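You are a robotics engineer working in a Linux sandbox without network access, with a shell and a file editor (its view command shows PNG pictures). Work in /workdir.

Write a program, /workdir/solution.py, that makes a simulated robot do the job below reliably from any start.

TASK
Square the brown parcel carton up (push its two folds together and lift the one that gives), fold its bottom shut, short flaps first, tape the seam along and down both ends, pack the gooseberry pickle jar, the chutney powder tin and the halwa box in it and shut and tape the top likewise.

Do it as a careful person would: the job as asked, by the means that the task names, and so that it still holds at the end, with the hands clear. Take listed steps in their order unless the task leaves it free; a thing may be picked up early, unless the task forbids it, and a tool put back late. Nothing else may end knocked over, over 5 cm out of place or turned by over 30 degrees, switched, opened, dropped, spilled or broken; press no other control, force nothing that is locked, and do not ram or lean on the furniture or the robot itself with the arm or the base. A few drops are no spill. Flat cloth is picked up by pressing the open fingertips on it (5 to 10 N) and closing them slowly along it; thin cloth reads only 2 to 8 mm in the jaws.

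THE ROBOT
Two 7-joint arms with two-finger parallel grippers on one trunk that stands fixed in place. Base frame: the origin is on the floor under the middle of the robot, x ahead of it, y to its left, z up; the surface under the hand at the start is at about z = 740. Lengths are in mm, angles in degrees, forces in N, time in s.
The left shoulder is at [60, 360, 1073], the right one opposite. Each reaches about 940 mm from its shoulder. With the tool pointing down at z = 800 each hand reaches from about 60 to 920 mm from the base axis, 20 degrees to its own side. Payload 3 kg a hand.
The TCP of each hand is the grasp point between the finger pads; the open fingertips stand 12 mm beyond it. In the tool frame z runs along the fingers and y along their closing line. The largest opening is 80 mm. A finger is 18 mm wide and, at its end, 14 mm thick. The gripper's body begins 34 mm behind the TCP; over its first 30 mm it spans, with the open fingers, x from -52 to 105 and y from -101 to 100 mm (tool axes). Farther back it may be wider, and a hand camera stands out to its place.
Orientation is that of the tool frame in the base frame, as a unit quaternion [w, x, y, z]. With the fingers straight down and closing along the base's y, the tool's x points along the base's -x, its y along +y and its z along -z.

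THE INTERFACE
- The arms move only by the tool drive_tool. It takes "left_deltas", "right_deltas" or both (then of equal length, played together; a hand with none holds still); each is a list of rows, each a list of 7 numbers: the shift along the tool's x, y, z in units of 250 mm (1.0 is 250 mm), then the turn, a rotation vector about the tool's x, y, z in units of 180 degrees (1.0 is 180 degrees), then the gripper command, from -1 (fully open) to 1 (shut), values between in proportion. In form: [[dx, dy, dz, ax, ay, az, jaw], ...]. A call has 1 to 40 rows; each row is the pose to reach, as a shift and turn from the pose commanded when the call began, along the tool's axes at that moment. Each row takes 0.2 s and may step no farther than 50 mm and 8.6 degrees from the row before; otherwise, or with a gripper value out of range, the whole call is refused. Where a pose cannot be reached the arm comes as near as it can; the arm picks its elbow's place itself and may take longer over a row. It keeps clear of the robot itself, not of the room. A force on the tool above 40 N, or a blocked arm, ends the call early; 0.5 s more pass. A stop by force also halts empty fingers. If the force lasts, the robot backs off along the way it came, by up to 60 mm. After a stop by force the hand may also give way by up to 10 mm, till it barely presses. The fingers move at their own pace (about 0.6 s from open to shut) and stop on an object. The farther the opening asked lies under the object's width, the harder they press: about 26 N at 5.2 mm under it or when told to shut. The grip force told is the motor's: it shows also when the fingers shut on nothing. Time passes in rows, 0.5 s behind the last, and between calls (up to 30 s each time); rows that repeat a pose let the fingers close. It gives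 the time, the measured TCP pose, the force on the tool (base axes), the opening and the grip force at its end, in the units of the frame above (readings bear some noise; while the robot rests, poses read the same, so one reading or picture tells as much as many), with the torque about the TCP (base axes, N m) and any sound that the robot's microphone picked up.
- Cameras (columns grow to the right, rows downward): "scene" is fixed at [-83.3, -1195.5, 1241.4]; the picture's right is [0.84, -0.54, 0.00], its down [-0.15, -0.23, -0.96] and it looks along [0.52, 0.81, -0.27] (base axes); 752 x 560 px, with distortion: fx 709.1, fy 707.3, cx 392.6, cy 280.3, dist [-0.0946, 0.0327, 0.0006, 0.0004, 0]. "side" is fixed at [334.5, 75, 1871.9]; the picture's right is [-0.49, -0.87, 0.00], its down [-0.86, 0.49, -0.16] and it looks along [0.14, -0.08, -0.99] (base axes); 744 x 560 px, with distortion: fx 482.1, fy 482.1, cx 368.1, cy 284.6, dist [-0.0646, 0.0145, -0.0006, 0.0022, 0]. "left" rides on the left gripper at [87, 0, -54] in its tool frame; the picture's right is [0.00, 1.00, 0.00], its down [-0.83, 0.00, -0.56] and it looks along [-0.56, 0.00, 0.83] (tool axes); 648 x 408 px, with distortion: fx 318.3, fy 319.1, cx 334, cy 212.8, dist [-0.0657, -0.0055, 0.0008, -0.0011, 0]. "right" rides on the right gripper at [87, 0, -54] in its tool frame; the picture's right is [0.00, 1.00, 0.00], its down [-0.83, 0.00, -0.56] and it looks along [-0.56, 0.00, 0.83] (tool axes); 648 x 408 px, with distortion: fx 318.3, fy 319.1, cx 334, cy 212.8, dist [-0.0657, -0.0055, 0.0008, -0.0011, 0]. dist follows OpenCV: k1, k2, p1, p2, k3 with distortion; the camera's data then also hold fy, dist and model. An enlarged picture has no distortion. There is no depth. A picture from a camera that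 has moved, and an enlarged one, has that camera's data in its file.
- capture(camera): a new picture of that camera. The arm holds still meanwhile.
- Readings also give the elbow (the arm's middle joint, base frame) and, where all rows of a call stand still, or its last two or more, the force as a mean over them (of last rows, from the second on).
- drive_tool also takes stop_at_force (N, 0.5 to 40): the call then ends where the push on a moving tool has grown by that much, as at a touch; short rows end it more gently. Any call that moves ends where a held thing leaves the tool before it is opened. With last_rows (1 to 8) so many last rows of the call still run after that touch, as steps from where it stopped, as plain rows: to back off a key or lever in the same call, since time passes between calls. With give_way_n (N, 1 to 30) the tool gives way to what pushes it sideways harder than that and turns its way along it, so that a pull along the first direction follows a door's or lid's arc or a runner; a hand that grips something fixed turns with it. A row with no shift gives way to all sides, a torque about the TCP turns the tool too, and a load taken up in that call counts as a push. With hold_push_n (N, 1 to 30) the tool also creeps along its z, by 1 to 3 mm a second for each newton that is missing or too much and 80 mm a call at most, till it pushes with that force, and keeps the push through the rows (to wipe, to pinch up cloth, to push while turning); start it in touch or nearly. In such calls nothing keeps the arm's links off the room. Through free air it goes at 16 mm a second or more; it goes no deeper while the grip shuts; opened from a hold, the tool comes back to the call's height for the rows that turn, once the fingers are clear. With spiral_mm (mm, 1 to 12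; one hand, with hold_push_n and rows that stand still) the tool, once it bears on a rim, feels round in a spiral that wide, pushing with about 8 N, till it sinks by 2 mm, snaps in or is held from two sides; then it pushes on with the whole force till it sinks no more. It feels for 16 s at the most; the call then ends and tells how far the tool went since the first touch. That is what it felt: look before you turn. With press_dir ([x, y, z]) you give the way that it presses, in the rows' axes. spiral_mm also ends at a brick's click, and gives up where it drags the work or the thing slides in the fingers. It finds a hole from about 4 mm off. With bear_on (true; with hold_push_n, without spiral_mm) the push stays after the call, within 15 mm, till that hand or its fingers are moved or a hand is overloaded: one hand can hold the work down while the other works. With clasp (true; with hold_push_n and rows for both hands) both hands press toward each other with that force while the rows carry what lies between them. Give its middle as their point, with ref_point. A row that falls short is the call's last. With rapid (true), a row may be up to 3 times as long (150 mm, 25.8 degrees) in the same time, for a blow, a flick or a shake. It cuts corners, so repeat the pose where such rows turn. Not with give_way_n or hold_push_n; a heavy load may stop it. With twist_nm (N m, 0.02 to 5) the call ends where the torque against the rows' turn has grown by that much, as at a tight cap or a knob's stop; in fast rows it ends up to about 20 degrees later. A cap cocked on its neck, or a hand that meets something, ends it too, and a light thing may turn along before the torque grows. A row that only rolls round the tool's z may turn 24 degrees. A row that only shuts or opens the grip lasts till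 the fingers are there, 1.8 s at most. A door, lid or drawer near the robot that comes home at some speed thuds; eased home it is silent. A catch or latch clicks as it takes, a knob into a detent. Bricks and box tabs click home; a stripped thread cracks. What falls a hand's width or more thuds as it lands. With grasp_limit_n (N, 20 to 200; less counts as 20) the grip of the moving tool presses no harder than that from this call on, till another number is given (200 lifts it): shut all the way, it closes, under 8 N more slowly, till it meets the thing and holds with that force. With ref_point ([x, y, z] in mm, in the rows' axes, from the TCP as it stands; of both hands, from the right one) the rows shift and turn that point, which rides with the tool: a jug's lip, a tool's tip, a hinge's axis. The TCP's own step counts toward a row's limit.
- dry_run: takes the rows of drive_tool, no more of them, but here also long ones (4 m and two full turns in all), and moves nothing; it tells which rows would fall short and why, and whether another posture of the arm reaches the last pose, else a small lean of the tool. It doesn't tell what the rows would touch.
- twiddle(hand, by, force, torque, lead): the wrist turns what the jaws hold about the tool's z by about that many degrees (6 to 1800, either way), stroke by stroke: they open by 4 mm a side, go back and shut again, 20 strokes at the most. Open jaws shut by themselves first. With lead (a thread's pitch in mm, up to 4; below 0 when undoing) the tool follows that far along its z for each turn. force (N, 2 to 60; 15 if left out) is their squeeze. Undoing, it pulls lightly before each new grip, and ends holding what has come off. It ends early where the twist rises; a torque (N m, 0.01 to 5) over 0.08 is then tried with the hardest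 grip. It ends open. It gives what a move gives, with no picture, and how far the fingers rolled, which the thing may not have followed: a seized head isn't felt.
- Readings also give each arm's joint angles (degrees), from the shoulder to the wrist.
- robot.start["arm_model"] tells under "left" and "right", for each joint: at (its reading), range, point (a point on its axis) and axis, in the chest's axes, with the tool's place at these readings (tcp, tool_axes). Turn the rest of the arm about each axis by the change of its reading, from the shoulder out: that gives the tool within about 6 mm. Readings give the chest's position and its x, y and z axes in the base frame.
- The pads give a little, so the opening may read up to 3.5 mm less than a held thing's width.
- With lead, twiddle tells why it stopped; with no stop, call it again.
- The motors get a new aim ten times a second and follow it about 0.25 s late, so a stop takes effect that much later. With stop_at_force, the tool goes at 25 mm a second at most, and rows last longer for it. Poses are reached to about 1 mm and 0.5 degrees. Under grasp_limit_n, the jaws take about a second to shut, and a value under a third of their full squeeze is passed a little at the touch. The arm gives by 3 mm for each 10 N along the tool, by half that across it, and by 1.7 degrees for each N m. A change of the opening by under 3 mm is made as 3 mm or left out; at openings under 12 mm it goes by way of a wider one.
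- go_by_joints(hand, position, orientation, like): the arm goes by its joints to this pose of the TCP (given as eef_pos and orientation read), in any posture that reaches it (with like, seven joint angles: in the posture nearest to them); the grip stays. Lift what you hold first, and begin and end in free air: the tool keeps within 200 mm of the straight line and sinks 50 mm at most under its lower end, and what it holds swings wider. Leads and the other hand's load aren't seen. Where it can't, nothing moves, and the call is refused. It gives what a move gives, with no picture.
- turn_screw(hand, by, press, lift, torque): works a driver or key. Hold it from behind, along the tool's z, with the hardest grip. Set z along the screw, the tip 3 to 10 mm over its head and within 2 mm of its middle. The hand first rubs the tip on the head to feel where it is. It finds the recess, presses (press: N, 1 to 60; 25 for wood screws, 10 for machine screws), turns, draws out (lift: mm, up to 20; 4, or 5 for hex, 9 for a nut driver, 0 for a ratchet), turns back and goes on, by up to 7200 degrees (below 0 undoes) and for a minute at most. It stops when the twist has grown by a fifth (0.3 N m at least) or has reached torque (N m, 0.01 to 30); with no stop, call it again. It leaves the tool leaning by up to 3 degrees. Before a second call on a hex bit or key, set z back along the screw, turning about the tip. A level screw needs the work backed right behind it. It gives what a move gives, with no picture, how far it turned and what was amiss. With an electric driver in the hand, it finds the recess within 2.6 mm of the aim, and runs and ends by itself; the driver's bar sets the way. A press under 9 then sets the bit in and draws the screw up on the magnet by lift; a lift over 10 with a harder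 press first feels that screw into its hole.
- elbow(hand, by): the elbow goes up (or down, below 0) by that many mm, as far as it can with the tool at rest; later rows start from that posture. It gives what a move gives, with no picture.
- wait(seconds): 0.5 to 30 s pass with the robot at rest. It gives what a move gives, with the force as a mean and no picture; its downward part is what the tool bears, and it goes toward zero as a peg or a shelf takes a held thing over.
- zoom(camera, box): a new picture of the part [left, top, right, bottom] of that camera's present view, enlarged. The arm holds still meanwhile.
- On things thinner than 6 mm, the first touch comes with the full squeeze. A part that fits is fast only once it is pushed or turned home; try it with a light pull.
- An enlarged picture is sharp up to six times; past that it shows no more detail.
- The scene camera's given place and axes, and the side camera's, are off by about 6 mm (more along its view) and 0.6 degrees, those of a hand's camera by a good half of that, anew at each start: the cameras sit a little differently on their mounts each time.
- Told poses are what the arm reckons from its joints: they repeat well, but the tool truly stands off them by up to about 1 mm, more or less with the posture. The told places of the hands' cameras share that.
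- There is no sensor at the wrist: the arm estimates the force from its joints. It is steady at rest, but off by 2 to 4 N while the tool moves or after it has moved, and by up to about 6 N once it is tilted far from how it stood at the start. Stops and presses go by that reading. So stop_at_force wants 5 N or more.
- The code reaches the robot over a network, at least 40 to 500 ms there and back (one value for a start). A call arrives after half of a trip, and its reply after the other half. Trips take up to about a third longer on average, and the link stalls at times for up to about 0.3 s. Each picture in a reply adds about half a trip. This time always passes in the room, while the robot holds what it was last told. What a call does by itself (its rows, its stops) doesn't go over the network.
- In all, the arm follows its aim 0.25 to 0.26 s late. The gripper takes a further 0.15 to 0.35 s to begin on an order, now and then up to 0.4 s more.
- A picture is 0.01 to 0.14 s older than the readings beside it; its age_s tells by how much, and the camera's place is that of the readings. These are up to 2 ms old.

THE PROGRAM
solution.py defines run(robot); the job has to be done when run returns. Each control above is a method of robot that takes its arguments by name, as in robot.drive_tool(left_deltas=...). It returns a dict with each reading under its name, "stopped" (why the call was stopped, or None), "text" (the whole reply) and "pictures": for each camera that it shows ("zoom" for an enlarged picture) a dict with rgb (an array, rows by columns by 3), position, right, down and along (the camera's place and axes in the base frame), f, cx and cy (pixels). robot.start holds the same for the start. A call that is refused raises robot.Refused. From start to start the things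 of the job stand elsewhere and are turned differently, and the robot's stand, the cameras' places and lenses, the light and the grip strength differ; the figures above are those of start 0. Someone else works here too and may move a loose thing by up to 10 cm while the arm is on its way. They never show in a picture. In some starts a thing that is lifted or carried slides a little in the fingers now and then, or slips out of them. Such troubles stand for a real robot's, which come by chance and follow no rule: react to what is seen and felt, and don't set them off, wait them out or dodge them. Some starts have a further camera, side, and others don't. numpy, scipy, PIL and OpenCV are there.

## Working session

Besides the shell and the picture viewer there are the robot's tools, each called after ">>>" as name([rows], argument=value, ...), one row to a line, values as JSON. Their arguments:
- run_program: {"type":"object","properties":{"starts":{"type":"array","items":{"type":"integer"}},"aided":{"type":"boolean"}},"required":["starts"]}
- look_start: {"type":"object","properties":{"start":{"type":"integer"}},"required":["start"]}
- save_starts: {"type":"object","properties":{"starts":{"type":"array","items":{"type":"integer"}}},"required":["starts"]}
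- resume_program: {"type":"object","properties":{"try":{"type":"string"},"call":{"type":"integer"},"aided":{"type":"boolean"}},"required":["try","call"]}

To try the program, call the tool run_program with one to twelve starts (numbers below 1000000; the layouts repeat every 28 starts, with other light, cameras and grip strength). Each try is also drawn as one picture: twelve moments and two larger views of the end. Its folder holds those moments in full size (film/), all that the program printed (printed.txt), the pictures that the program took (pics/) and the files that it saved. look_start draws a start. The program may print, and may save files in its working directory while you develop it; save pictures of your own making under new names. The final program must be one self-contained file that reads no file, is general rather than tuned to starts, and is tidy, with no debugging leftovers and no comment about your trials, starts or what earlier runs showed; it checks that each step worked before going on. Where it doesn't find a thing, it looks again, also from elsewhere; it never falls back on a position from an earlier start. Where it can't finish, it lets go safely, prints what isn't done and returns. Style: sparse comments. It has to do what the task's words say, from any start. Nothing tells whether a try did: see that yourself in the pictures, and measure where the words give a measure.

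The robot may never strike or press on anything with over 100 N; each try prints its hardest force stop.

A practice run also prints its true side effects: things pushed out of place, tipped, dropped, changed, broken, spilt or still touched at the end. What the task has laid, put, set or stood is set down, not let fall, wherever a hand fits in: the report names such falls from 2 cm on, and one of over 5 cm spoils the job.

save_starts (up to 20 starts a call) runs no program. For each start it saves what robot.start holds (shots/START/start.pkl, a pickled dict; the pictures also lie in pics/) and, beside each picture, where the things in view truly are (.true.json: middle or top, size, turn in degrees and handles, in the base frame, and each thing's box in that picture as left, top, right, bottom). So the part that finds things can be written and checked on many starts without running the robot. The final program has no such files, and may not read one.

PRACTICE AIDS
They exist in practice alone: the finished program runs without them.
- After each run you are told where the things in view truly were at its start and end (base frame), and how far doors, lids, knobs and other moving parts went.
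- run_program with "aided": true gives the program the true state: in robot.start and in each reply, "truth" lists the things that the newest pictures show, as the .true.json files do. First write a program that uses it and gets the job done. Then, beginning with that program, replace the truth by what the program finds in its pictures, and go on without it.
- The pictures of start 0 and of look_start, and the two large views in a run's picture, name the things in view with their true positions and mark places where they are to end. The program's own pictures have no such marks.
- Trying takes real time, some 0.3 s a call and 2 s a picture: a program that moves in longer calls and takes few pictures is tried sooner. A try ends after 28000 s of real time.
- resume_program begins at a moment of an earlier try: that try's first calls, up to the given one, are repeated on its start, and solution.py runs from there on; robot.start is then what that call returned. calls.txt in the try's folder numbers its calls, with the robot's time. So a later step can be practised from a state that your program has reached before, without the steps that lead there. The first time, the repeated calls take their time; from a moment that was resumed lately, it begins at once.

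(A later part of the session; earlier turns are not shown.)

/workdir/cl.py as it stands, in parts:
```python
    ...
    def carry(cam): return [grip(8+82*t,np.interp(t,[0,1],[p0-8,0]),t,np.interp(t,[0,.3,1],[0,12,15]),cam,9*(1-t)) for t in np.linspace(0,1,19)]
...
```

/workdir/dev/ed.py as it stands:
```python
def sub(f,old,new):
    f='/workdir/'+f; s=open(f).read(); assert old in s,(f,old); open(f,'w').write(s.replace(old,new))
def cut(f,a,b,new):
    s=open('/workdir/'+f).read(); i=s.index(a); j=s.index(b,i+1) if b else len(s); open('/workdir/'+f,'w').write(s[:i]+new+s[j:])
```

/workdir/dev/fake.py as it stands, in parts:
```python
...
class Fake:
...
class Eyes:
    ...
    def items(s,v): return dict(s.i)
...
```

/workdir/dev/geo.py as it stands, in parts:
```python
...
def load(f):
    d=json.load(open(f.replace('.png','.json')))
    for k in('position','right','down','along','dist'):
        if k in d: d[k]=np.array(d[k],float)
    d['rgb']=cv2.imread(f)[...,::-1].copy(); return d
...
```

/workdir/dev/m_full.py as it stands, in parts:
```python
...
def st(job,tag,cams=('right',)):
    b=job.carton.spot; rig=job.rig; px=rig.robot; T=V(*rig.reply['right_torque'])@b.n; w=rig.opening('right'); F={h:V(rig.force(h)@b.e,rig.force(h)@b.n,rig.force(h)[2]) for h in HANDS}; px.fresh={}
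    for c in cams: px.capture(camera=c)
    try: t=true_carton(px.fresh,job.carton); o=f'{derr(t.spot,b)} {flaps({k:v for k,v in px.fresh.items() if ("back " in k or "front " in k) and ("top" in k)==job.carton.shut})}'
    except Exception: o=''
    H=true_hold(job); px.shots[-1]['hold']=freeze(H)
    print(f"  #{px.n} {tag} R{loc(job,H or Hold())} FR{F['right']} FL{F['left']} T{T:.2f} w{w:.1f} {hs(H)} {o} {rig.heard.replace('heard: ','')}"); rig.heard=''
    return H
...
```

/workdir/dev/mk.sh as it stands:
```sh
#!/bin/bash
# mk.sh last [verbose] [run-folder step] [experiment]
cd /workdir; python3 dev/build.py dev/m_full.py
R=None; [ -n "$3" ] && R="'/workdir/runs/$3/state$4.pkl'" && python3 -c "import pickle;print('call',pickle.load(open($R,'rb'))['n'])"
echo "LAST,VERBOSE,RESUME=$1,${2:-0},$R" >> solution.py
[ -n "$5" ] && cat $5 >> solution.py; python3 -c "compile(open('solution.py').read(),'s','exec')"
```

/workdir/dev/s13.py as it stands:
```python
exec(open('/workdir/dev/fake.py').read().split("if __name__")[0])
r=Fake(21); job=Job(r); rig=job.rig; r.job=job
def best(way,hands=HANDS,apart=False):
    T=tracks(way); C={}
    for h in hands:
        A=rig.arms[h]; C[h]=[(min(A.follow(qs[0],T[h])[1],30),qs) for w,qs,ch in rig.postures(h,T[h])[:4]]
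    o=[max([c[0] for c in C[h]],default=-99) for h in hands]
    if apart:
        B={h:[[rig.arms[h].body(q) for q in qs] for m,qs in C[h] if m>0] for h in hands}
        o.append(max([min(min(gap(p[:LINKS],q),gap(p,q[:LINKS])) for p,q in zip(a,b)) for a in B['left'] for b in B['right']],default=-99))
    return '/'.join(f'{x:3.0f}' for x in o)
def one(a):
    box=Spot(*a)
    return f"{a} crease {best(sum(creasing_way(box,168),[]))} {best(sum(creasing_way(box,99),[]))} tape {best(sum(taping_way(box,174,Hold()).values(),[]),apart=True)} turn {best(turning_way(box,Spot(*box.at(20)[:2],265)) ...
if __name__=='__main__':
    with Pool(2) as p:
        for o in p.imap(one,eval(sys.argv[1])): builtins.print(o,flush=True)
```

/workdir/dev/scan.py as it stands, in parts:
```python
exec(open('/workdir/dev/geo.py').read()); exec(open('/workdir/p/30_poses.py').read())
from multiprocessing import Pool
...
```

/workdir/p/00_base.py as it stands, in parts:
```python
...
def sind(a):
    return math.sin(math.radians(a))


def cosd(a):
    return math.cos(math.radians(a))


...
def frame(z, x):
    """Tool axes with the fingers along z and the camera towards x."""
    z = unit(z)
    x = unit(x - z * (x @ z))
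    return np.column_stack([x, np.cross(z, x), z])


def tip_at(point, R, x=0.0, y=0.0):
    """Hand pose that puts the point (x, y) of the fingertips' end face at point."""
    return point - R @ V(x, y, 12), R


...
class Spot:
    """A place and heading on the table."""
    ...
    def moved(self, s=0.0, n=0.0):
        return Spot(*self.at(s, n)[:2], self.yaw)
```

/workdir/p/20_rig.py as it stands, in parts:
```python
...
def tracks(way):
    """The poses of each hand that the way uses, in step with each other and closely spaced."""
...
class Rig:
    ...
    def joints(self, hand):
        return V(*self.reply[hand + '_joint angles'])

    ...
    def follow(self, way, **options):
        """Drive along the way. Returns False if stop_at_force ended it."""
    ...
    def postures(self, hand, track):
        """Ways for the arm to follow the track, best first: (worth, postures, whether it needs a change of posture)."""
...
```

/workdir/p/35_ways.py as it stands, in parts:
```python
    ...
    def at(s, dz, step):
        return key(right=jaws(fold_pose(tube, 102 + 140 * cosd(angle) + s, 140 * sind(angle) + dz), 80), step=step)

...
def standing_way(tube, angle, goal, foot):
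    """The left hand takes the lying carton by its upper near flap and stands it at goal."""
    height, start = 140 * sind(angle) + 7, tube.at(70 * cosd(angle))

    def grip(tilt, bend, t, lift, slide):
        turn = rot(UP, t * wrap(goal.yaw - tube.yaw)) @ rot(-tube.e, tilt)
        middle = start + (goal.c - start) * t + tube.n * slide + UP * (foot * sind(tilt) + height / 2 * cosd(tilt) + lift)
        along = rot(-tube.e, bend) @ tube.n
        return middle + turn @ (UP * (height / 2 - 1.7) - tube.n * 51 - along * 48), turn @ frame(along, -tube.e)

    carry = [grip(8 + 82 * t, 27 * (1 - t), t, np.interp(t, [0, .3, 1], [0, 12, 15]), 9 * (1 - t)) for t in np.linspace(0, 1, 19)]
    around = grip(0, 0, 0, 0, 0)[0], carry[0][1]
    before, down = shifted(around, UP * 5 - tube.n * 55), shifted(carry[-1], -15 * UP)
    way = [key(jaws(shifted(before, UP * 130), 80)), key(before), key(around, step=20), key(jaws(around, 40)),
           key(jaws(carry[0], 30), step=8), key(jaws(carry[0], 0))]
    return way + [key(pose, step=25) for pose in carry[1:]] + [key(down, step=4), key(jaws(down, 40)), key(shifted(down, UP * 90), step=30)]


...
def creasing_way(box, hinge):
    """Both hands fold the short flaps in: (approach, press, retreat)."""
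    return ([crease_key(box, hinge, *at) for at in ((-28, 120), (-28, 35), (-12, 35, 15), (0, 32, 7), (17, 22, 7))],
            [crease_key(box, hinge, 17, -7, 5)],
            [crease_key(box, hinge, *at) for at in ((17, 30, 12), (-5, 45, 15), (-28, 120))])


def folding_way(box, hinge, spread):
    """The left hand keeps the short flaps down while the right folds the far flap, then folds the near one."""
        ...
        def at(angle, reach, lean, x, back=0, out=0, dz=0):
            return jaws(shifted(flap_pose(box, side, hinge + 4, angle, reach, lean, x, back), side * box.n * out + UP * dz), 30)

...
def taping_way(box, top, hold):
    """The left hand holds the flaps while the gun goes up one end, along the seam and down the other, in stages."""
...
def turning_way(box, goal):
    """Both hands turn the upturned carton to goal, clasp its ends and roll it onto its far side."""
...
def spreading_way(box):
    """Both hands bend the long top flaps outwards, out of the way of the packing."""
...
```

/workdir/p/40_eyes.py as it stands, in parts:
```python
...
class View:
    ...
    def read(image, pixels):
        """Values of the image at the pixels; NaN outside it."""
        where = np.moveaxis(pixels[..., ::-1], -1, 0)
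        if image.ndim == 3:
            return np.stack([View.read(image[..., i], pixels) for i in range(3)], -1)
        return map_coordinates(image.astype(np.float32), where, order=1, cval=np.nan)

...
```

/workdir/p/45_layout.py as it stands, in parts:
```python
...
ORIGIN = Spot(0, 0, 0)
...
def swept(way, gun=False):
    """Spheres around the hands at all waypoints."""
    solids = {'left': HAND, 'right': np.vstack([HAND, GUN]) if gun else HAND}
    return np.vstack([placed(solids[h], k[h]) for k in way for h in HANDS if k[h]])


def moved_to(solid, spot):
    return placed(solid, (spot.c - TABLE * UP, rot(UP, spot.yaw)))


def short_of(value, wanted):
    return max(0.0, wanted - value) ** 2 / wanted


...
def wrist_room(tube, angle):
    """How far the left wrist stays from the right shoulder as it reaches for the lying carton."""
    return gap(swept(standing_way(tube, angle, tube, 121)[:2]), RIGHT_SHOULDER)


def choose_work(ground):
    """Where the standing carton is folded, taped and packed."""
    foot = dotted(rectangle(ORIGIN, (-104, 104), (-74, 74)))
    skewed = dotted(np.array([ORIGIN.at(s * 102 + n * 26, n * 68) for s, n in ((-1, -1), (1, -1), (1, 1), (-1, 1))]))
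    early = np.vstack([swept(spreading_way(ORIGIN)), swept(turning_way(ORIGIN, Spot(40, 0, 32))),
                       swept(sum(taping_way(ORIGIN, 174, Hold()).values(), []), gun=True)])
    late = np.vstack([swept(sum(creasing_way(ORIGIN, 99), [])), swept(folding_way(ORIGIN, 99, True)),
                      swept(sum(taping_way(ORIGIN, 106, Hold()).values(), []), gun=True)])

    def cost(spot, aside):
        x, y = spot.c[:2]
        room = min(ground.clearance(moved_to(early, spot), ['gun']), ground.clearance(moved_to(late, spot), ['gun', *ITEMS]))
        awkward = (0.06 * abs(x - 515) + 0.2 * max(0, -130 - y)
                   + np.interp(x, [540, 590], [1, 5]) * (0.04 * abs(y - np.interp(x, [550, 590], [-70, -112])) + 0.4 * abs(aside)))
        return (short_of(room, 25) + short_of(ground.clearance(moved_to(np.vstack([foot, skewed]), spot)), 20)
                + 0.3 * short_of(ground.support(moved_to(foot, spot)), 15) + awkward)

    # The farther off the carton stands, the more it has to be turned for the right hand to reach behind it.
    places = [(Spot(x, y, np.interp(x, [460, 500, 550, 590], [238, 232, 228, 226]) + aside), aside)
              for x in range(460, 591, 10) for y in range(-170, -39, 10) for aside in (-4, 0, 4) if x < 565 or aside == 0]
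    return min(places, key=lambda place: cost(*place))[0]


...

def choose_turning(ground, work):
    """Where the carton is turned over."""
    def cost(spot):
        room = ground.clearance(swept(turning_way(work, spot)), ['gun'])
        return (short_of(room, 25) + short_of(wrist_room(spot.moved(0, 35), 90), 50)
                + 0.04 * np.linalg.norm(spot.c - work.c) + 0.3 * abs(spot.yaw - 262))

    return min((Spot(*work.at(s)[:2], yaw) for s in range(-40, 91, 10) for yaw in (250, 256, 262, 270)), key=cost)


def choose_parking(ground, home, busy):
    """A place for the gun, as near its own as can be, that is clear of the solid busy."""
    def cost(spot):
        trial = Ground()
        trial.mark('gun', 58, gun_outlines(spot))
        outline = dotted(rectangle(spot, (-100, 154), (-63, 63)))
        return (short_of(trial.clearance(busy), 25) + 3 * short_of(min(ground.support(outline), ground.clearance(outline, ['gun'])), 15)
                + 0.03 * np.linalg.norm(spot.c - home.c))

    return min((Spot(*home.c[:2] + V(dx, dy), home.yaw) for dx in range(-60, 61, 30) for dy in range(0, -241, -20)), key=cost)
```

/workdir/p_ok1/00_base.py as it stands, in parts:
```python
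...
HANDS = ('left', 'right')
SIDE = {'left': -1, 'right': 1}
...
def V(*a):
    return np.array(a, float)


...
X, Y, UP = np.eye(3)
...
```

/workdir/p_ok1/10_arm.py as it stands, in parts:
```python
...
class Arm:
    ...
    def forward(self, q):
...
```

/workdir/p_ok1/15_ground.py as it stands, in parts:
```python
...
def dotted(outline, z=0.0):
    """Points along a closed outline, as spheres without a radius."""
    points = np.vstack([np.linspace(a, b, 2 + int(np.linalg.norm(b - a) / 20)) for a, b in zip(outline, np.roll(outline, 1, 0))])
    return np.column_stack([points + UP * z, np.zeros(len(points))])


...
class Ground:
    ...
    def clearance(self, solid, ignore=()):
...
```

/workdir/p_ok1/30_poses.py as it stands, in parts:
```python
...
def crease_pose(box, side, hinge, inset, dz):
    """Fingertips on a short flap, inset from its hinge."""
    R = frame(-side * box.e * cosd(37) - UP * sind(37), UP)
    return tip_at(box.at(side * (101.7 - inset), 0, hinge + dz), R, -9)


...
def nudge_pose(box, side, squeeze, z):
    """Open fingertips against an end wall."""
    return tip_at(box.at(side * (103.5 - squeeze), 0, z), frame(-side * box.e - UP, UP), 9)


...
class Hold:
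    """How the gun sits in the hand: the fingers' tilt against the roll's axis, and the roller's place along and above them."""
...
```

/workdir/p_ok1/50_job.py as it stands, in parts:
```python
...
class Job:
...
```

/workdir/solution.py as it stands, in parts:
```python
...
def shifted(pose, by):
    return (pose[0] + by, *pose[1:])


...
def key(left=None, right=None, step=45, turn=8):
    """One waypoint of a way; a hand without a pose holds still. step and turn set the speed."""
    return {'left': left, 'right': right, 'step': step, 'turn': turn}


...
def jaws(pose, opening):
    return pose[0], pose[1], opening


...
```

```bash
cd /workdir && export OMP_NUM_THREADS=1 && python3 - <<'EOF'
exec(open('/workdir/dev/fake.py').read().split("if __name__")[0])
print=builtins.print
r=Fake(21); job=Job(r); rig=job.rig; A=rig.arms['right']
q=rig.joints('right'); p,R,P,ax=A.forward(q); print(P, (P-p)@R)
for j4 in (174,171,168,165,160,150,120,60,45,40,35,30,27,20):
    q[3]=j4; p,R,P,ax=A.forward(q); print(j4,round(np.linalg.norm(P[4]-P[0]),1),end=' | ')
print()
for s in (0,5,9,19,100):
    try: st=pickle.load(open(f'/workdir/shots/{s}/start.pkl','rb')); print(st['chest position'],st['chest axes'])
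    except Exception as e: pass
def wr(way,h): return np.array([k[h][0]+k[h][1]@((P[4]-p)@R) for k in way if k[h]])
for a in [(460,-170,238),(460,-170,242),(500,-170,232),(460,-140,238),(460,-120,242),(460,-50,238),(500,-80,232),(540,-170,229),(590,-110,226),(590,-170,226),(600,-100,226)]:
    b=Spot(*a); o=[]
    for nm,w in dict(cr=sum(creasing_way(b,168),[]),cr2=sum(creasing_way(b,99),[]),turn=turning_way(b,Spot(*b.at(20)[:2],262)),tape=sum(taping_way(b,174,Hold()).values(),[]),tape2=sum(taping_way(b,106,Hold()).values(),[]),fold=folding_way(b,168,False),fold2=folding_way(b,99,True),spread=spreading_way(b),st=standing_way(Spot(b.c[0],-100,266),62,b,121)).items():
        d=[np.linalg.norm(wr(w,h)-V(60,-SIDE[h]*360,1073),axis=1) if any(k[h] for k in w) else np.array([500]) for h in HANDS]
        o.append(f'{nm} {min(d[0].min(),d[1].min()):.0f}@{d[1].argmin()}-{d[0].max():.0f}/{d[1].max():.0f}')
    print(a,' '.join(o))
EOF
```

```text
[[  60.1 -359.8 1072.9]
 [  60.1 -359.8 1072.9]
 [  49.  -366.1 1388.6]
 [ 117.3 -319.8 1391.9]
 [ 405.9 -125.2 1210.1]
 [ 405.9 -125.2 1210.1]
 [ 478.7  -76.1 1102.9]] [[ 419.1 -283.   -69. ]
 [ 419.1 -283.   -69. ]
 [ 430.8 -289.3 -384.7]
 [ 362.5 -243.2 -388.2]
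 [  73.1  -49.  -207. ]
 [  73.1  -49.  -207. ]
 [   0.    -0.1 -100. ]]
174 212.6 | 171 229.7 | 168 246.7 | 165 263.7 | 160 291.9 | 150 346.8 | 120 496.4 | 60 689.6 | 45 710.3 | 40 714.6 | 35 717.5 | 30 719.1 | 27 719.3 | 20 718.1 | 
[0.2, 0.1, 1072.9] [[1.0, 0.0, 0.0], [0.0, 1.0, 0.0], [0.0, 0.0, 1.0]]
[-0.0, 0.1, 1072.9] [[1.0, 0.0, 0.0], [0.0, 1.0, 0.0], [0.0, 0.0, 1.0]]
[0.0, 0.1, 1073.2] [[1.0, 0.0, 0.0], [0.0, 1.0, 0.0], [0.0, 0.0, 1.0]]
[0.0, 0.1, 1072.9] [[1.0, 0.0, 0.0], [0.0, 1.0, 0.0], [0.0, 0.0, 1.0]]
(460, -170, 238) cr 233@1-686/270 cr2 223@1-675/254 turn 236@1-683/479 tape 392@0-776/616 tape2 364@0-770/604 fold 442@5-594/690 fold2 442@7-580/680 spread 483@2-515/646 st 399@0-681/500
(460, -170, 242) cr 247@1-669/282 cr2 237@1-657/263 turn 248@1-677/480 tape 411@0-782/621 tape2 384@0-777/610 fold 458@5-601/700 fold2 458@7-587/689 spread 496@2-526/654 st 399@0-676/500
(500, -170, 232) cr 254@1-746/289 cr2 245@1-735/281 turn 261@1-742/513 tape 373@0-784/645 tape2 344@0-779/634 fold 436@5-604/714 fold2 435@7-590/704 spread 482@2-519/672 st 406@0-716/500
(460, -140, 238) cr 235@1-672/272 cr2 225@1-660/260 turn 240@1-668/467 tape 384@0-749/624 tape2 356@0-744/612 fold 414@5-569/694 fold2 413@7-554/684 spread 456@2-488/651 st 399@0-660/500
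(460, -120, 242) cr 249@1-646/284 cr2 240@1-633/273 turn 247@12-659/462 tape 400@0-739/636 tape2 372@0-734/625 fold 411@5-559/708 fold2 410@7-544/698 spread 450@2-480/665 st 399@0-642/500
(460, -50, 238) cr 262@1-636/300 cr2 253@1-623/296 turn 240@12-637/450 tape 363@37-673/656 tape2 346@0-667/645 fold 330@5-496/713 fold2 330@7-479/704 spread 376@2-409/676 st 399@0-603/500
(500, -80, 232) cr 276@1-707/314 cr2 268@1-695/311 turn 274@12-702/489 tape 363@0-708/669 tape2 333@0-702/659 fold 357@5-533/725 fold2 356@7-517/716 spread 406@2-443/688 st 406@0-658/500
(540, -170, 229) cr 285@1-793/318 cr2 277@1-782/315 turn 294@1-788/549 tape 372@0-798/678 tape2 342@0-793/668 fold 447@5-621/745 fold2 446@7-608/735 spread 495@2-535/704 st 417@0-748/500
(590, -110, 226) cr 340@1-823/378 cr2 333@1-813/376 turn 353@1-818/579 tape 378@0-771/733 tape2 349@0-766/724 fold 424@5-605/789 fold2 424@7-591/780 spread 475@2-516/753 st 435@0-752/500
(590, -170, 226) cr 327@1-848/362 cr2 320@1-839/359 turn 338@1-844/594 tape 378@0-819/721 tape2 349@0-814/712 fold 470@5-648/785 fold2 469@7-635/776 spread 519@2-560/746 st 435@0-788/500
(600, -100, 226) cr 352@1-828/391 cr2 346@1-818/389 turn 364@11-823/587 tape 388@0-770/745 tape2 360@0-764/736 fold 424@5-605/800 fold2 423@7-591/791 spread 475@2-515/764 st 440@0-755/500
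```

```bash
cd /workdir && export OMP_NUM_THREADS=1 && python3 - <<'EOF'
exec(open('dev/ed.py').read())
sub('p/30_poses.py','''    R = frame(-side * box.e * cosd(37) - UP * sind(37), UP)
''','''    slope = np.interp(inset, [-28, 0], [50, 37])
    R = frame(-side * box.e * cosd(slope) - UP * sind(slope), UP)
''')
sub('p/30_poses.py','frame(-side * box.e - UP, UP), 9)','frame(-side * box.e * cosd(56) - UP * sind(56), UP), 9)')
sub('p/45_layout.py','''        awkward = (0.06 * abs(x - 515) + 0.2 * max(0, -130 - y)
''','''        awkward = (0.06 * abs(x - 515) + 0.15 * max(0, -130 - y) + 0.2 * max(0, 335 - x - y)
''')
sub('p/45_layout.py','''for aside in (-4, 0, 4) if x < 565 or aside == 0]''','''for aside in (-4, 0, 4)
              if (aside == 0 or 485 < x < 565) and math.hypot(x, y - 400) < 790]''')
EOF
python3 -c "
import math
for x,y in [(590,-130),(590,-120),(560,-160),(570,-150),(550,-170),(540,-170),(590,-110),(580,-140)]: print(x,y,round(math.hypot(x,y-400)))"
python3 dev/s13.py "[(460,-170,238),(480,-170,235),(500,-170,232),(460,-140,238),(460,-120,238),(460,-50,238),(520,-110,230),(590,-110,226)]";time timeout 570 python3 dev/fake.py -l8 1 6 12 19 26 24 > /tmp/fake.txt 2>&1; cat /tmp/fake.txt | cut -c1-170
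```

```text
590 -130 793
590 -120 786
560 -160 792
570 -150 792
550 -170 792
540 -170 785
590 -110 780
580 -140 792
(460, -170, 238) crease  30/  2  30/  2 tape  30/ 30/ 16 turn  30/  2
(480, -170, 235) crease  30/  4  30/  4 tape  30/ 30/ 18 turn  30/  4
(500, -170, 232) crease  30/  6  30/  6 tape  30/ 30/ 21 turn  30/  5
(460, -140, 238) crease  30/  2  30/  4 tape  28/ 30/ 23 turn  30/  2
(460, -120, 238) crease  30/  3  30/  7 tape  26/ 30/ 28 turn  30/  2
(460, -50, 238) crease  30/  7  30/ 15 tape  19/ 29/ 47 turn  26/  6
(520, -110, 230) crease  30/ 10  30/ 11 tape  30/ 30/ 41 turn  30/  9
(590, -110, 226) crease  29/ 21  30/ 22 tape  30/ 20/ 40 turn  27/ 20
1: flat(391.9,-189.4,267.0) -> (455.0,-160.0,262.0) work(460.0,-130.0,238.0) edge 250
   6 tape the bottom    L  27 R  15 gap  17 room  36 jumps [l12j7 o13]ll[o13]r  203  [ 423. -189.  946.][ 501.  -64. 1102.]
1  turn the carton over FAILED no posture suits the work [r18j4]l[r18j4][r18j4][r18j4][r18j4]
6: flat(477.8,-137.7,264.0) -> (515.0,-160.0,262.0) work(500.0,-160.0,236.0) edge 292
12: flat(528.2,-242.8,238.0) -> (455.0,-200.0,256.0) work(550.0,-40.0,232.0) edge 305
   6 tape the bottom    L  18 R  24 gap  17 room  38 jumps [o14]ll[o14]l[o14]l[o14]rrr  253  [507. -95. 946.][ 598.   22. 1102.]
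19: flat(697.2,-31.6,259.0) -> (620.0,-20.0,262.0) work(590.0,-110.0,226.0) edge 508
26: flat(690.0,-160.0,270.0) -> (530.0,-180.0,270.0) work(580.0,-40.0,226.5) edge 484
24: flat(687.8,-136.1,257.0) -> (530.0,-150.0,262.0) work(570.0,-130.0,227.0) edge 448
real	1m1.090s
user	1m56.200s
sys	0m0.084s
```

```bash
cd /workdir && export OMP_NUM_THREADS=1 && cat > dev/s16.py <<'EOF'
exec(open('/workdir/dev/fake.py').read().split("if __name__")[0])
r=Fake(21); job=Job(r); rig=job.rig; r.job=job; A=rig.arms['right']
def lim(way):
    T=tracks(way)['right']; C=[(A.follow(qs[0],T)[1],qs) for w,qs,ch in rig.postures('right',T)[:4]]
    if not C: return '   -99   '
    m,qs=max(C,key=lambda c:c[0]); M=np.minimum(np.array(qs)-A.low,A.high-np.array(qs)); i,j=np.unravel_index(M.argmin(),M.shape)
    return f'{m:3.0f}j{j+1}@{i:<2d}'
def one(a):
    global crease_pose,nudge_pose
    box=Spot(*a); o=f'{a} '
    for top in (25,37,50):
        def crease_pose(box, side, hinge, inset, dz):
            slope = np.interp(inset, [-28, 0], [top, 37]); R = frame(-side * box.e * cosd(slope) - UP * sind(slope), UP)
            return tip_at(box.at(side * (101.7 - inset), 0, hinge + dz), R, -9)
        o+=f'| {top}: '+lim(sum(creasing_way(box,168),[]))+lim(sum(creasing_way(box,99),[]))
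    for s in (45,56,70):
        def nudge_pose(box, side, squeeze, z): return tip_at(box.at(side * (103.5 - squeeze), 0, z), frame(-side * box.e * cosd(s) - UP * sind(s), UP), 9)
        o+=f'| n{s} '+lim(turning_way(box,Spot(*box.at(20)[:2],265))[:8])
    return o
def two(a):
    g=Spot(*a); return f'{a}'+lim(turning_way(g,g)[7:])
if __name__=='__main__':
    with Pool(2) as p:
        for o in p.imap(one,[(460,-170,238),(500,-170,232),(460,-120,238),(460,-50,238),(520,-110,230),(460,-220,242),(460,-120,246)]): builtins.print(o,flush=True)
        L=p.map(two,[(x,y,a) for x in (420,460,500,560) for y in (-60,-140,-220) for a in (250,256,262,270,278)])
        for i in range(0,len(L),5): builtins.print(' | '.join(L[i:i+5]))
EOF
python3 dev/s16.py
```

```text
(460, -170, 238) | 25:   4j6@10 13j6@10| 37:  -1j6@10  9j6@10| 50:   2j4@2   2j4@0 | n45  -2j4@1 | n56   2j4@1 | n70   5j4@2 
(500, -170, 232) | 25:  15j6@10 14j5@2 | 37:   4j6@10 16j4@10| 50:   6j4@2   6j4@0 | n45   2j4@0 | n56   5j4@1 | n70   9j4@2 
(460, -120, 238) | 25:  13j4@10 12j5@2 | 37:   6j6@10 13j4@10| 50:   3j4@2   7j6@10| n45  -6j6@8 | n56   2j4@1 | n70   6j4@2 
(460, -50, 238) | 25:   9j5@2   7j4@2 | 37:  15j4@10 11j4@2 | 50:   7j4@1  15j4@4 | n45   2j4@0 | n56   6j4@0 | n70  11j4@1 
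(520, -110, 230) | 25:  13j4@0   9j4@1 | 37:  18j6@10 13j4@0 | 50:  10j4@1  11j4@10| n45   6j4@0 | n56   9j4@0 | n70  14j4@1 
(460, -220, 242) | 25:   5j4@1   5j4@0 | 37:   5j4@2   5j4@0 | 50:   6j4@2   6j4@9 | n45   5j4@2 | n56   5j4@2 | n70   7j4@2 
(460, -120, 246) | 25:   4j4@1  11j6@10| 37:   5j4@2   5j4@10| 50:   7j4@2   7j4@0 | n45   5j4@1 | n56   7j4@1 | n70  10j4@2 
(420, -60, 250) -8j4@5  | (420, -60, 256)  1j4@5  | (420, -60, 262)  5j4@5  | (420, -60, 270) 11j4@4  | (420, -60, 278) 17j4@3 
(420, -140, 250) -8j4@4  | (420, -140, 256)  1j4@4  | (420, -140, 262)  5j4@4  | (420, -140, 270) 10j4@3  | (420, -140, 278) 16j4@2 
(420, -220, 250) -7j4@2  | (420, -220, 256)  3j4@3  | (420, -220, 262)  8j4@3  | (420, -220, 270) 13j4@2  | (420, -220, 278) 18j4@1 
(460, -60, 250)  4j4@5  | (460, -60, 256)  7j4@5  | (460, -60, 262) 12j4@5  | (460, -60, 270) 17j4@4  | (460, -60, 278) 23j4@3 
(460, -140, 250)  3j4@5  | (460, -140, 256)  7j4@5  | (460, -140, 262) 11j4@4  | (460, -140, 270) 17j4@3  | (460, -140, 278) 23j4@2 
(460, -220, 250)  5j4@4  | (460, -220, 256)  9j4@3  | (460, -220, 262) 14j4@3  | (460, -220, 270) 19j4@2  | (460, -220, 278) 24j4@1 
(500, -60, 250) 10j4@5  | (500, -60, 256) 14j4@5  | (500, -60, 262) 19j4@5  | (500, -60, 270) 24j4@4  | (500, -60, 278) 30j4@3 
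(500, -140, 250)  9j4@5  | (500, -140, 256) 14j4@4  | (500, -140, 262) 18j4@4  | (500, -140, 270) 24j4@3  | (500, -140, 278) 30j4@2 
(500, -220, 250) 11j4@4  | (500, -220, 256) 16j4@3  | (500, -220, 262) 20j4@2  | (500, -220, 270) 26j4@2  | (500, -220, 278) 32j4@1 
(560, -60, 250) 21j4@5  | (560, -60, 256) 25j4@5  | (560, -60, 262) 29j4@5  | (560, -60, 270) 34j4@4  | (560, -60, 278) 34j7@28
(560, -140, 250) 20j4@5  | (560, -140, 256) 24j4@4  | (560, -140, 262) 28j4@4  | (560, -140, 270) 34j4@3  | (560, -140, 278) 36j7@28
(560, -220, 250) 21j4@4  | (560, -220, 256) 26j4@4  | (560, -220, 262) 30j4@3  | (560, -220, 270) 37j4@2  | (560, -220, 278) 37j7@28
```

```bash
cd /workdir && export OMP_NUM_THREADS=1 && python3 - <<'EOF'
exec(open('dev/ed.py').read())
sub('p/30_poses.py','[50, 37])','[28, 37])')
sub('p/30_poses.py','cosd(56) - UP * sind(56)','cosd(66) - UP * sind(66)')
cut('p/45_layout.py','def choose_turning','def choose_parking','''def choose_turning(ground, work):
    """Where the carton is turned over. Near the robot, the right wrist has to be turned away from its shoulder."""
    def cost(spot):
        awkward = 0.2 * abs(spot.yaw - 263) + 1.2 * max(0, 264 + (460 - spot.c[0]) / 4 - spot.yaw)
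        return (short_of(ground.clearance(swept(turning_way(work, spot)), ['gun']), 25) + short_of(wrist_room(spot.moved(0, 35), 90), 50)
                + 0.04 * np.linalg.norm(spot.c - work.c) + awkward)

    return min((Spot(*work.at(s, n)[:2], yaw) for s in range(-40, 81, 15) for n in (-20, 0, 20) for yaw in (257, 263, 269)), key=cost)


''')
sub('p/45_layout.py','''    skewed = dotted(np.array([ORIGIN.at(s * 102 + n * 26, n * 68) for s, n in ((-1, -1), (1, -1), (1, 1), (-1, 1))]))
''','''    skewed = dotted(np.array([ORIGIN.at(s * 102 + n * 26, n * 68) for s, n in ((-1, -1), (1, -1), (1, 1), (-1, 1))]))
    column = np.vstack([foot, skewed]) - V(0, 0, 100, 0)
''')
sub('p/45_layout.py','short_of(ground.clearance(moved_to(np.vstack([foot, skewed]), spot)), 20)','2 * short_of(ground.clearance(moved_to(column, spot)), 15)')
sub('p/45_layout.py','math.hypot(x, y - 400) < 790','math.hypot(x, y - 400) < 793')
EOF
python3 dev/s13.py "[(460,-170,238),(480,-170,235),(500,-170,232),(460,-140,238),(460,-120,238),(460,-50,238),(520,-110,230),(590,-110,226)]";time timeout 570 python3 dev/fake.py -l8 1 6 12 19 26 24 23 14 > /tmp/fake.txt 2>&1; cat /tmp/fake.txt | cut -c1-170
```

```text
(460, -170, 238) crease  30/  3  30/ 12 tape  30/ 30/ 16 turn  30/  5
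(480, -170, 235) crease  30/  7  30/ 15 tape  30/ 30/ 18 turn  30/  7
(500, -170, 232) crease  30/ 12  30/ 15 tape  30/ 30/ 21 turn  30/  9
(460, -140, 238) crease  30/  9  30/ 13 tape  28/ 30/ 23 turn  30/  5
(460, -120, 238) crease  30/ 13  30/ 12 tape  26/ 30/ 28 turn  30/  6
(460, -50, 238) crease  30/ 12  30/  8 tape  19/ 29/ 47 turn  26/ 10
(520, -110, 230) crease  30/ 13  30/ 10 tape  30/ 30/ 41 turn  30/ 13
(590, -110, 226) crease  15/ 19  17/ 19 tape  30/ 20/ 40 turn  28/ 20
1: flat(391.9,-189.4,267.0) -> (455.0,-160.0,262.0) work(460.0,-130.0,238.0) edge 250
1  fold the short bottom flaps FAILED no posture suits the work [r10j4][r10j4][r10j4][r10j4][r10j4]
6: flat(477.8,-137.7,264.0) -> (515.0,-160.0,262.0) work(500.0,-160.0,236.0) edge 292
12: flat(528.2,-242.8,238.0) -> (455.0,-180.0,262.0) work(470.0,-170.0,236.5) edge 305
12  fold the short bottom flaps FAILED no posture suits the work [r11j4][r11j4][r11j4][r11j4][r11j4]
19: flat(697.2,-31.6,259.0) -> (620.0,-20.0,262.0) work(590.0,-110.0,226.0) edge 508
26: flat(690.0,-160.0,270.0) -> (530.0,-170.0,270.0) work(550.0,-170.0,228.0) edge 484
26  stand the carton on its top FAILED no posture suits the work [l38j4]l[l38j4]ll[l38j4]l[l38j4]ll[l38j4]ll
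24: flat(687.8,-136.1,257.0) -> (530.0,-150.0,262.0) work(570.0,-130.0,227.0) edge 448
23: flat(540.0,-160.0,270.0) -> (470.0,-170.0,270.0) work(540.0,-150.0,228.8) edge 356
14: flat(540.0,-210.0,270.0) -> (500.0,-170.0,270.0) work(510.0,-160.0,235.2) edge 360
real	1m17.335s
user	2m25.759s
sys	0m0.100s
```

```bash
cd /workdir && grep -h "dry " runs/0[6-8]*/log.txt | cut -c1-380 | sort | uniq | shuf -n 12 --random-source=solution.py; grep -h -i "out of reach" runs/*/calls.txt runs/*/log.txt runs/*/printed.txt 2>/dev/null | head -5 | cut -c1-400
```

```text
   #73 dry left hand would fall short: row 10, 11, 12, 13, 14, 15, 16, 17, 18 (row 10: the arm would meet the other arm; short by 17.0 mm and 2.0 degrees; no clear posture reaches the last pose from here)
   #118 dry left hand would fall short: row 1, 2 (row 1: joint 7 at its end (1 is at the shoulder); short by 154.0 mm and 119.0 degrees; another posture of the arm reaches the last pose) right hand would fall short: row 1, 2 (row 1: joint 7 at its end (1 is at the shoulder); short by 139.0 mm and 109.0 degrees; another posture of the arm re
   #71 dry left hand would fall short: row 10, 11, 12, 13, 14, 15, 16, 17, 18 (row 10: the arm would meet the other arm; short by 17.0 mm and 2.0 degrees; no clear posture reaches the last pose from here)
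   #203 dry right hand would fall short: row 1, 2 (row 1: joint 4 at its end (1 is at the shoulder); short by 200.0 mm and 125.0 degrees; another posture of the arm reaches the last pose)
   #72 dry left hand would fall short: row 13, 14, 15, 16, 17, 18, 19 (row 13: joint 3, 7 at its end (1 is at the shoulder); short by 76.0 mm and 5.0 degrees; another posture of the arm reaches the last pose)
   #85 dry left hand would fall short: row 13, 14, 15 (row 13: joint 3, 7 at its end (1 is at the shoulder); short by 106.0 mm and 8.0 degrees; another posture of the arm reaches the last pose) right hand would fall short: row 24 (row 24: the arm would meet the other arm; short by 9.0 mm and 0.0 degrees; another posture of the arm reaches 
   #92 dry left hand would fall short: row 15, 16, 17 (row 15: the arm would meet the other arm; short by 57.0 mm and 0.0 degrees; another posture of the arm reaches the last pose) right hand would fall short: row 24 (row 24: the arm would meet the other arm; short by 11.0 mm and 0.0 degrees; another posture of the arm reaches the last pos
   #65 dry left hand would fall short: row 13, 14, 15, 16, 17, 18, 19 (row 13: joint 3, 7 at its end (1 is at the shoulder); short by 76.0 mm and 5.0 degrees; another posture of the arm reaches the last pose)
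   #65 dry left hand would fall short: row 12, 13, 14, 15, 16, 17 (row 12: joint 3, 7 at its end (1 is at the shoulder); short by 77.0 mm and 12.0 degrees; another posture of the arm reaches the last pose)
   #75 dry left hand would fall short: row 14, 15, 16, 17, 18, 19 (row 14: the arm would meet the other arm; short by 39.0 mm and 1.0 degrees; another posture of the arm reaches the last pose)
   #75 dry left hand would fall short: row 10, 11, 12, 13, 14, 15, 16, 17, 18 (row 10: the arm would meet the other arm; short by 17.0 mm and 2.0 degrees; no clear posture reaches the last pose from here)
   #66 dry left hand would fall short: row 13, 14, 15, 16, 17, 18, 19, 20, 21, 22, 23, 24 (row 13: joint 3, 7 at its end (1 is at the shoulder); short by 66.0 mm and 4.0 degrees; another posture of the arm reaches the last pose)
left hand out of reach, approached as far as the arm can: row 9 (row 9: the arm would meet the other ar
left hand out of reach, approached as far as the arm can: row 11 (row 11: the arm would meet the other 
left hand out of reach, approached as far as the arm can: row 1 (row 1: the arm would meet the oth
left hand out of reach, approached as far as the arm can: row 3 (row 3: the arm would meet the o
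left hand out of reach, approached as far as the arm can: row 1 (row 1: the arm would meet the o
```

```bash
cd /workdir && export OMP_NUM_THREADS=1 && python3 - <<'EOF'
exec(open('dev/ed.py').read())
sub('p/35_ways.py','''    return way + [key(pose, step=25) for pose in carry[1:]] + [key(down, step=4), key(jaws(down, 40)), key(shifted(down, UP * 90), step=30)]
''','''    way += [key(pose, step=25) for pose in carry[1:]] + [key(down, step=4), key(jaws(down, 40))]
    return way + [key(shifted(down, UP * z - goal.e * s), step=30) for s, z in ((15, 30), (70, 90))]
''')
EOF
python3 dev/fake.py -l4 26 19 | cut -c1-170; dev/mk.sh 4 0; echo "NOTES=0" >> solution.py
```

```text
26: flat(690.0,-160.0,270.0) -> (530.0,-170.0,270.0) work(550.0,-170.0,228.0) edge 484
19: flat(697.2,-31.6,259.0) -> (620.0,-20.0,262.0) work(590.0,-110.0,226.0) edge 508
1805 lines
```

>>> run_program(starts=[1,12,26], aided=true)

```text
start 1: the program ran to its end; ended at 306 s after 183 calls; force stops 1, the hardest at 40 N; side effects: none; picture: runs/086_start1/film.png
truly, at the start (base frame, mm): gooseberry pickle jar middle [596.0, 6.0, 782.0], turned -1.0 degrees; brown parcel carton inside top [347.0, -187.0, 813.0], turned -93.0 degrees; chutney powder tin middle [597.0, 96.0, 783.0], turned -1.0 degrees; halwa box middle [598.0, 186.0, 778.0], turned -1.0 degrees; food board middle [597.0, 96.0, 744.0], turned -1.0 degrees; brown parcel carton back top flap middle [472.0, -332.0, 751.0], turned to 0.0 degrees (shut 90.0, open 0.0); carton leaflet middle [758.0, -527.0, 873.0], turned -97.0 degrees; yellow school t-shirt middle [779.0, -80.0, 775.0], its own corners (two of the hem, then the upper outer ends) [[698.0, -75.0, 742.0], [774.0, -57.0, 741.0], [795.0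, -178.0, 741.0], [718.0, -7.0, 743.0]], the middle of its top edge [871.0, -133.0, 742.0], 17% lying open; brown parcel carton right top flap middle [466.0, -362.0, 744.0], turned to -0.0 degrees (shut 90.0, open 0.0); blue tape gun middle [460.0, -538.0, 769.0], turned 10.0 degrees; brown parcel carton front top flap middle [478.0, -192.0, 742.0], turned to 0.0 degrees (shut 90.0, open 0.0); brown parcel carton back wall middle [385.0, -328.0, 751.0], turned to 178.0 degrees (shut 90.0, open 0.0); brown parcel carton left top flap middle [475.0, -162.0, 748.0], turned to 0.0 degrees (shut 90.0, open 0.0); brown parcel carton right wall middle [384.0, -359.0, 744.0], turned to 2.0 degrees (shut 90.0, open 0.0); brown parcel carton left wall middle [393.0, -158.0, 748.0], turned to 2.0 degrees (shut 90.0, open 0.0)
truly, at the end (base frame, mm): brown parcel carton middle [419.0, -50.0, 861.0], turned -122.0 degrees; gooseberry pickle jar middle [596.0, 6.0, 782.0], turned -1.0 degrees; brown parcel carton inside top [480.0, -88.0, 906.0], turned -122.0 degrees; chutney powder tin middle [597.0, 96.0, 783.0], turned -1.0 degrees; halwa box middle [598.0, 186.0, 778.0], turned -1.0 degrees; brown parcel carton right bottom flap middle [407.0, -194.0, 944.0], turned to -0.0 degrees (shut 90.0, open 0.0); brown parcel carton front bottom flap middle [419.0, -50.0, 948.0], turned to 0.0 degrees (shut 90.0, open 0.0); brown parcel carton left bottom flap middle [517.0, -22.0, 944.0], turned to 0.0 degrees (shut 90.0, open 0.0); brown parcel carton back bottom flap middle [507.0, -167.0, 948.0], turned to -4.5 degrees (shut 90.0, open 0.0); brown parcel carton right wall middle [407.0, -194.0, 861.0], turned to 68.1 degrees (shut 90.0, open 0.0); brown parcel carton left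 wall middle [517.0, -22.0, 861.0], turned to 68.1 degrees (shut 90.0, open 0.0); brown parcel carton back wall middle [505.0, -165.0, 861.0], turned to 111.9 degrees (shut 90.0, open 0.0)
truly, parts that move: brown parcel carton back top flap turns from 90 (shut) to 0 (open) degrees: 0 at the start, 0 to 0.2 on the way, 0.2 at the end; brown parcel carton right top flap turns from 90 (shut) to 0 (open) degrees: -0 at the start, -0 to 0.3 on the way, 0.3 at the end; brown parcel carton front top flap turns from 90 (shut) to 0 (open) degrees: 0 at the start, 0 to 1.4 on the way, 1.4 at the end; brown parcel carton back wall turns from 90 (shut) to 0 (open) degrees: 178 at the start, 91.8 to 178 on the way, 111.9 at the end; brown parcel carton left top flap turns from 90 (shut) to 0 (open) degrees: 0 at the start, 0 to 0.8 on the way, 0.8 at the end; brown parcel carton right wall turns from 90 (shut) to 0 (open) degrees: 2 at the start, 2 to 88.2 on the way, 68.1 at the end; brown parcel carton left wall turns from 90 (shut) to 0 (open) degrees: 2 at the start, 2 to 88.2 on the way, 68.1 at the end; brown parcel carton back bottom flap turns from 90 (shut) to 0 (open) degrees: 0 at the start, -4.5 to 0 on the way, -4.5 at the end

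start 12: the program ran to its end; ended at 320 s after 150 calls; force stops 2, the hardest at 50 N; side effects: none; picture: runs/086_start12/film.png
truly, at the start (base frame, mm): brown parcel carton middle [528.0, -242.0, 742.0], turned -122.0 degrees; gooseberry pickle jar middle [618.0, -25.0, 782.0], turned 38.0 degrees; brown parcel carton inside top [490.0, -219.0, 813.0], turned -122.0 degrees; chutney powder tin middle [563.0, 47.0, 783.0], turned 38.0 degrees; halwa box middle [508.0, 118.0, 778.0], turned 38.0 degrees; brown parcel carton back wall middle [454.0, -361.0, 751.0], turned to 178.0 degrees (shut 90.0, open 0.0); brown parcel carton back top flap middle [528.0, -407.0, 751.0], turned to 0.0 degrees (shut 90.0, open 0.0); brown parcel carton back bottom flap middle [381.0, -316.0, 751.0], turned to 0.0 degrees (shut 90.0, open 0.0); brown parcel carton left wall middle [543.0, -216.0, 748.0], turned to 2.0 degrees (shut 90.0, open 0.0); brown parcel carton front top flap middle [601.0, -287.0, 742.0], turned to 0.0 degrees (shut 90.0, open 0.0); brown parcel carton right bottom flap middle [368.0, -344.0, 744.0], turned to -0.0 degrees (shut 90.0, open 0.0); brown parcel carton left top flap middle [614.0, -260.0, 748.0], turned to 0.0 degrees (shut 90.0, open 0.0); brown parcel carton front bottom flap middle [454.0, -197.0, 742.0], turned to 0.0 degrees (shut 90.0, open 0.0); brown parcel carton left bottom flap middle [473.0, -173.0, 748.0], turned to 0.0 degrees (shut 90.0, open 0.0); food board middle [563.0, 47.0, 744.0], turned 38.0 degrees; blue tape gun middle [513.0, -588.0, 769.0], turned 9.0 degrees
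truly, at the end (base frame, mm): brown parcel carton middle [424.0, -84.0, 861.0], turned -125.0 degrees; gooseberry pickle jar middle [618.0, -25.0, 782.0], turned 38.0 degrees; brown parcel carton inside top [483.0, -124.0, 906.0], turned -125.0 degrees; chutney powder tin middle [563.0, 47.0, 783.0], turned 38.0 degrees; halwa box middle [508.0, 118.0, 778.0], turned 38.0 degrees; brown parcel carton front bottom flap middle [424.0, -83.0, 948.0], turned to -1.2 degrees (shut 90.0, open 0.0); brown parcel carton right bottom flap middle [441.0, -189.0, 928.0], turned to 56.5 degrees (shut 90.0, open 0.0); brown parcel carton back bottom flap middle [540.0, -175.0, 948.0], turned to -6.3 degrees (shut 90.0, open 0.0); brown parcel carton left bottom flap middle [520.0, -68.0, 927.0], turned to 57.8 degrees (shut 90.0, open 0.0); brown parcel carton right wall middle [423.0, -212.0, 861.0], turned to 86.1 degrees (shut 90.0, open 0.0); brown parcel carton left wall middle [538.0, -44.0, 861.0], turned to 86.1 degrees (shut 90.0, open 0.0); brown parcel carton back wall middle [537.0, -173.0, 861.0], turned to 93.9 degrees (shut 90.0, open 0.0)
truly, parts that move: brown parcel carton back wall turns from 90 (shut) to 0 (open) degrees: 178 at the start, 85.6 to 178 on the way, 93.9 at the end; brown parcel carton back top flap turns from 90 (shut) to 0 (open) degrees: 0 at the start, -0.2 to 0.7 on the way, -0.2 at the end; brown parcel carton back bottom flap turns from 90 (shut) to 0 (open) degrees: 0 at the start, -6.3 to 0.1 on the way, -6.3 at the end; brown parcel carton left wall turns from 90 (shut) to 0 (open) degrees: 2 at the start, 2 to 94.4 on the way, 86.1 at the end; brown parcel carton front top flap turns from 90 (shut) to 0 (open) degrees: 0 at the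 start, 0 to 1.6 on the way, 1.4 at the end; brown parcel carton right bottom flap turns from 90 (shut) to 0 (open) degrees: -0 at the start, -0.1 to 112.7 on the way, 56.5 at the end; brown parcel carton left top flap turns from 90 (shut) to 0 (open) degrees: 0 at the start, 0 to 1.8 on the way, 1.5 at the end; brown parcel carton front bottom flap turns from 90 (shut) to 0 (open) degrees: 0 at the start, -2.2 to 0 on the way, -1.2 at the end

start 26: the program ran to its end; ended at 279 s after 107 calls; force stops 0; side effects: none; picture: runs/086_start26/film.png
truly, at the start (base frame, mm): brown parcel carton middle [690.0, -160.0, 742.0], turned -90.0 degrees; gooseberry pickle jar middle [632.0, 26.0, 782.0], turned -80.0 degrees; brown parcel carton inside top [645.0, -160.0, 813.0], turned -90.0 degrees; chutney powder tin middle [721.0, 41.0, 783.0], turned -81.0 degrees; halwa box middle [810.0, 56.0, 778.0], turned -80.0 degrees; brown parcel carton back bottom flap middle [604.0, -300.0, 751.0], turned to 0.0 degrees (shut 90.0, open 0.0); brown parcel carton right bottom flap middle [608.0, -330.0, 744.0], turned to -0.0 degrees (shut 90.0, open 0.0); food board middle [721.0, 41.0, 744.0], turned -80.0 degrees; brown parcel carton front bottom flap middle [604.0, -160.0, 742.0], turned to 0.0 degrees (shut 90.0, open 0.0); brown parcel carton left bottom flap middle [608.0, -130.0, 748.0], turned to 0.0 degrees (shut 90.0, open 0.0); brown parcel carton back wall middle [690.0, -300.0, 751.0], turned to 178.0 degrees (shut 90.0, open 0.0); brown parcel carton right wall middle [690.0, -330.0, 744.0], turned to 2.0 degrees (shut 90.0, open 0.0); brown parcel carton left wall middle [690.0, -130.0, 748.0], turned to 2.0 degrees (shut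 90.0, open 0.0)
truly, at the end (base frame, mm): brown parcel carton middle [517.0, -112.0, 861.0], turned -134.0 degrees; gooseberry pickle jar middle [631.0, 32.0, 782.0], turned -82.0 degrees; brown parcel carton inside top [569.0, -162.0, 906.0], turned -134.0 degrees; chutney powder tin middle [720.0, 45.0, 783.0], turned -82.0 degrees; halwa box middle [809.0, 57.0, 778.0], turned -82.0 degrees; brown parcel carton front bottom flap middle [516.0, -112.0, 948.0], turned to -1.5 degrees (shut 90.0, open 0.0); brown parcel carton right bottom flap middle [517.0, -219.0, 928.0], turned to 56.2 degrees (shut 90.0, open 0.0); brown parcel carton back bottom flap middle [616.0, -220.0, 948.0], turned to -4.6 degrees (shut 90.0, open 0.0); brown parcel carton left bottom flap middle [613.0, -112.0, 927.0], turned to 58.1 degrees (shut 90.0, open 0.0); brown parcel carton right wall middle [495.0, -239.0, 861.0], turned to 86.0 degrees (shut 90.0, open 0.0); brown parcel carton back wall middle [614.0, -218.0, 861.0], turned to 94.0 degrees (shut 90.0, open 0.0); brown parcel carton left wall middle [636.0, -92.0, 861.0], turned to 86.0 degrees (shut 90.0, open 0.0)
truly, parts that move: brown parcel carton back bottom flap turns from 90 (shut) to 0 (open) degrees: 0 at the start, -4.6 to 0 on the way, -4.6 at the end; brown parcel carton right bottom flap turns from 90 (shut) to 0 (open) degrees: -0 at the start, -0 to 109.7 on the way, 56.2 at the end; brown parcel carton front bottom flap turns from 90 (shut) to 0 (open) degrees: 0 at the start, -1.9 to 0.1 on the way, -1.5 at the end; brown parcel carton left bottom flap turns from 90 (shut) to 0 (open) degrees: 0 at the start, 0 to 110.8 on the way, 58.1 at the end; brown parcel carton back wall turns from 90 (shut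) to 0 (open) degrees: 178 at the start, 85.9 to 178 on the way, 94 at the end; brown parcel carton right wall turns from 90 (shut) to 0 (open) degrees: 2 at the start, 2 to 94.1 on the way, 86 at the end; brown parcel carton left wall turns from 90 (shut) to 0 (open) degrees: 2 at the start, 2 to 94.1 on the way, 86 at the end; brown parcel carton left top flap turns from 90 (shut) to 0 (open) degrees: 0 at the start, 0 to 0 on the way, -0 at the end
```

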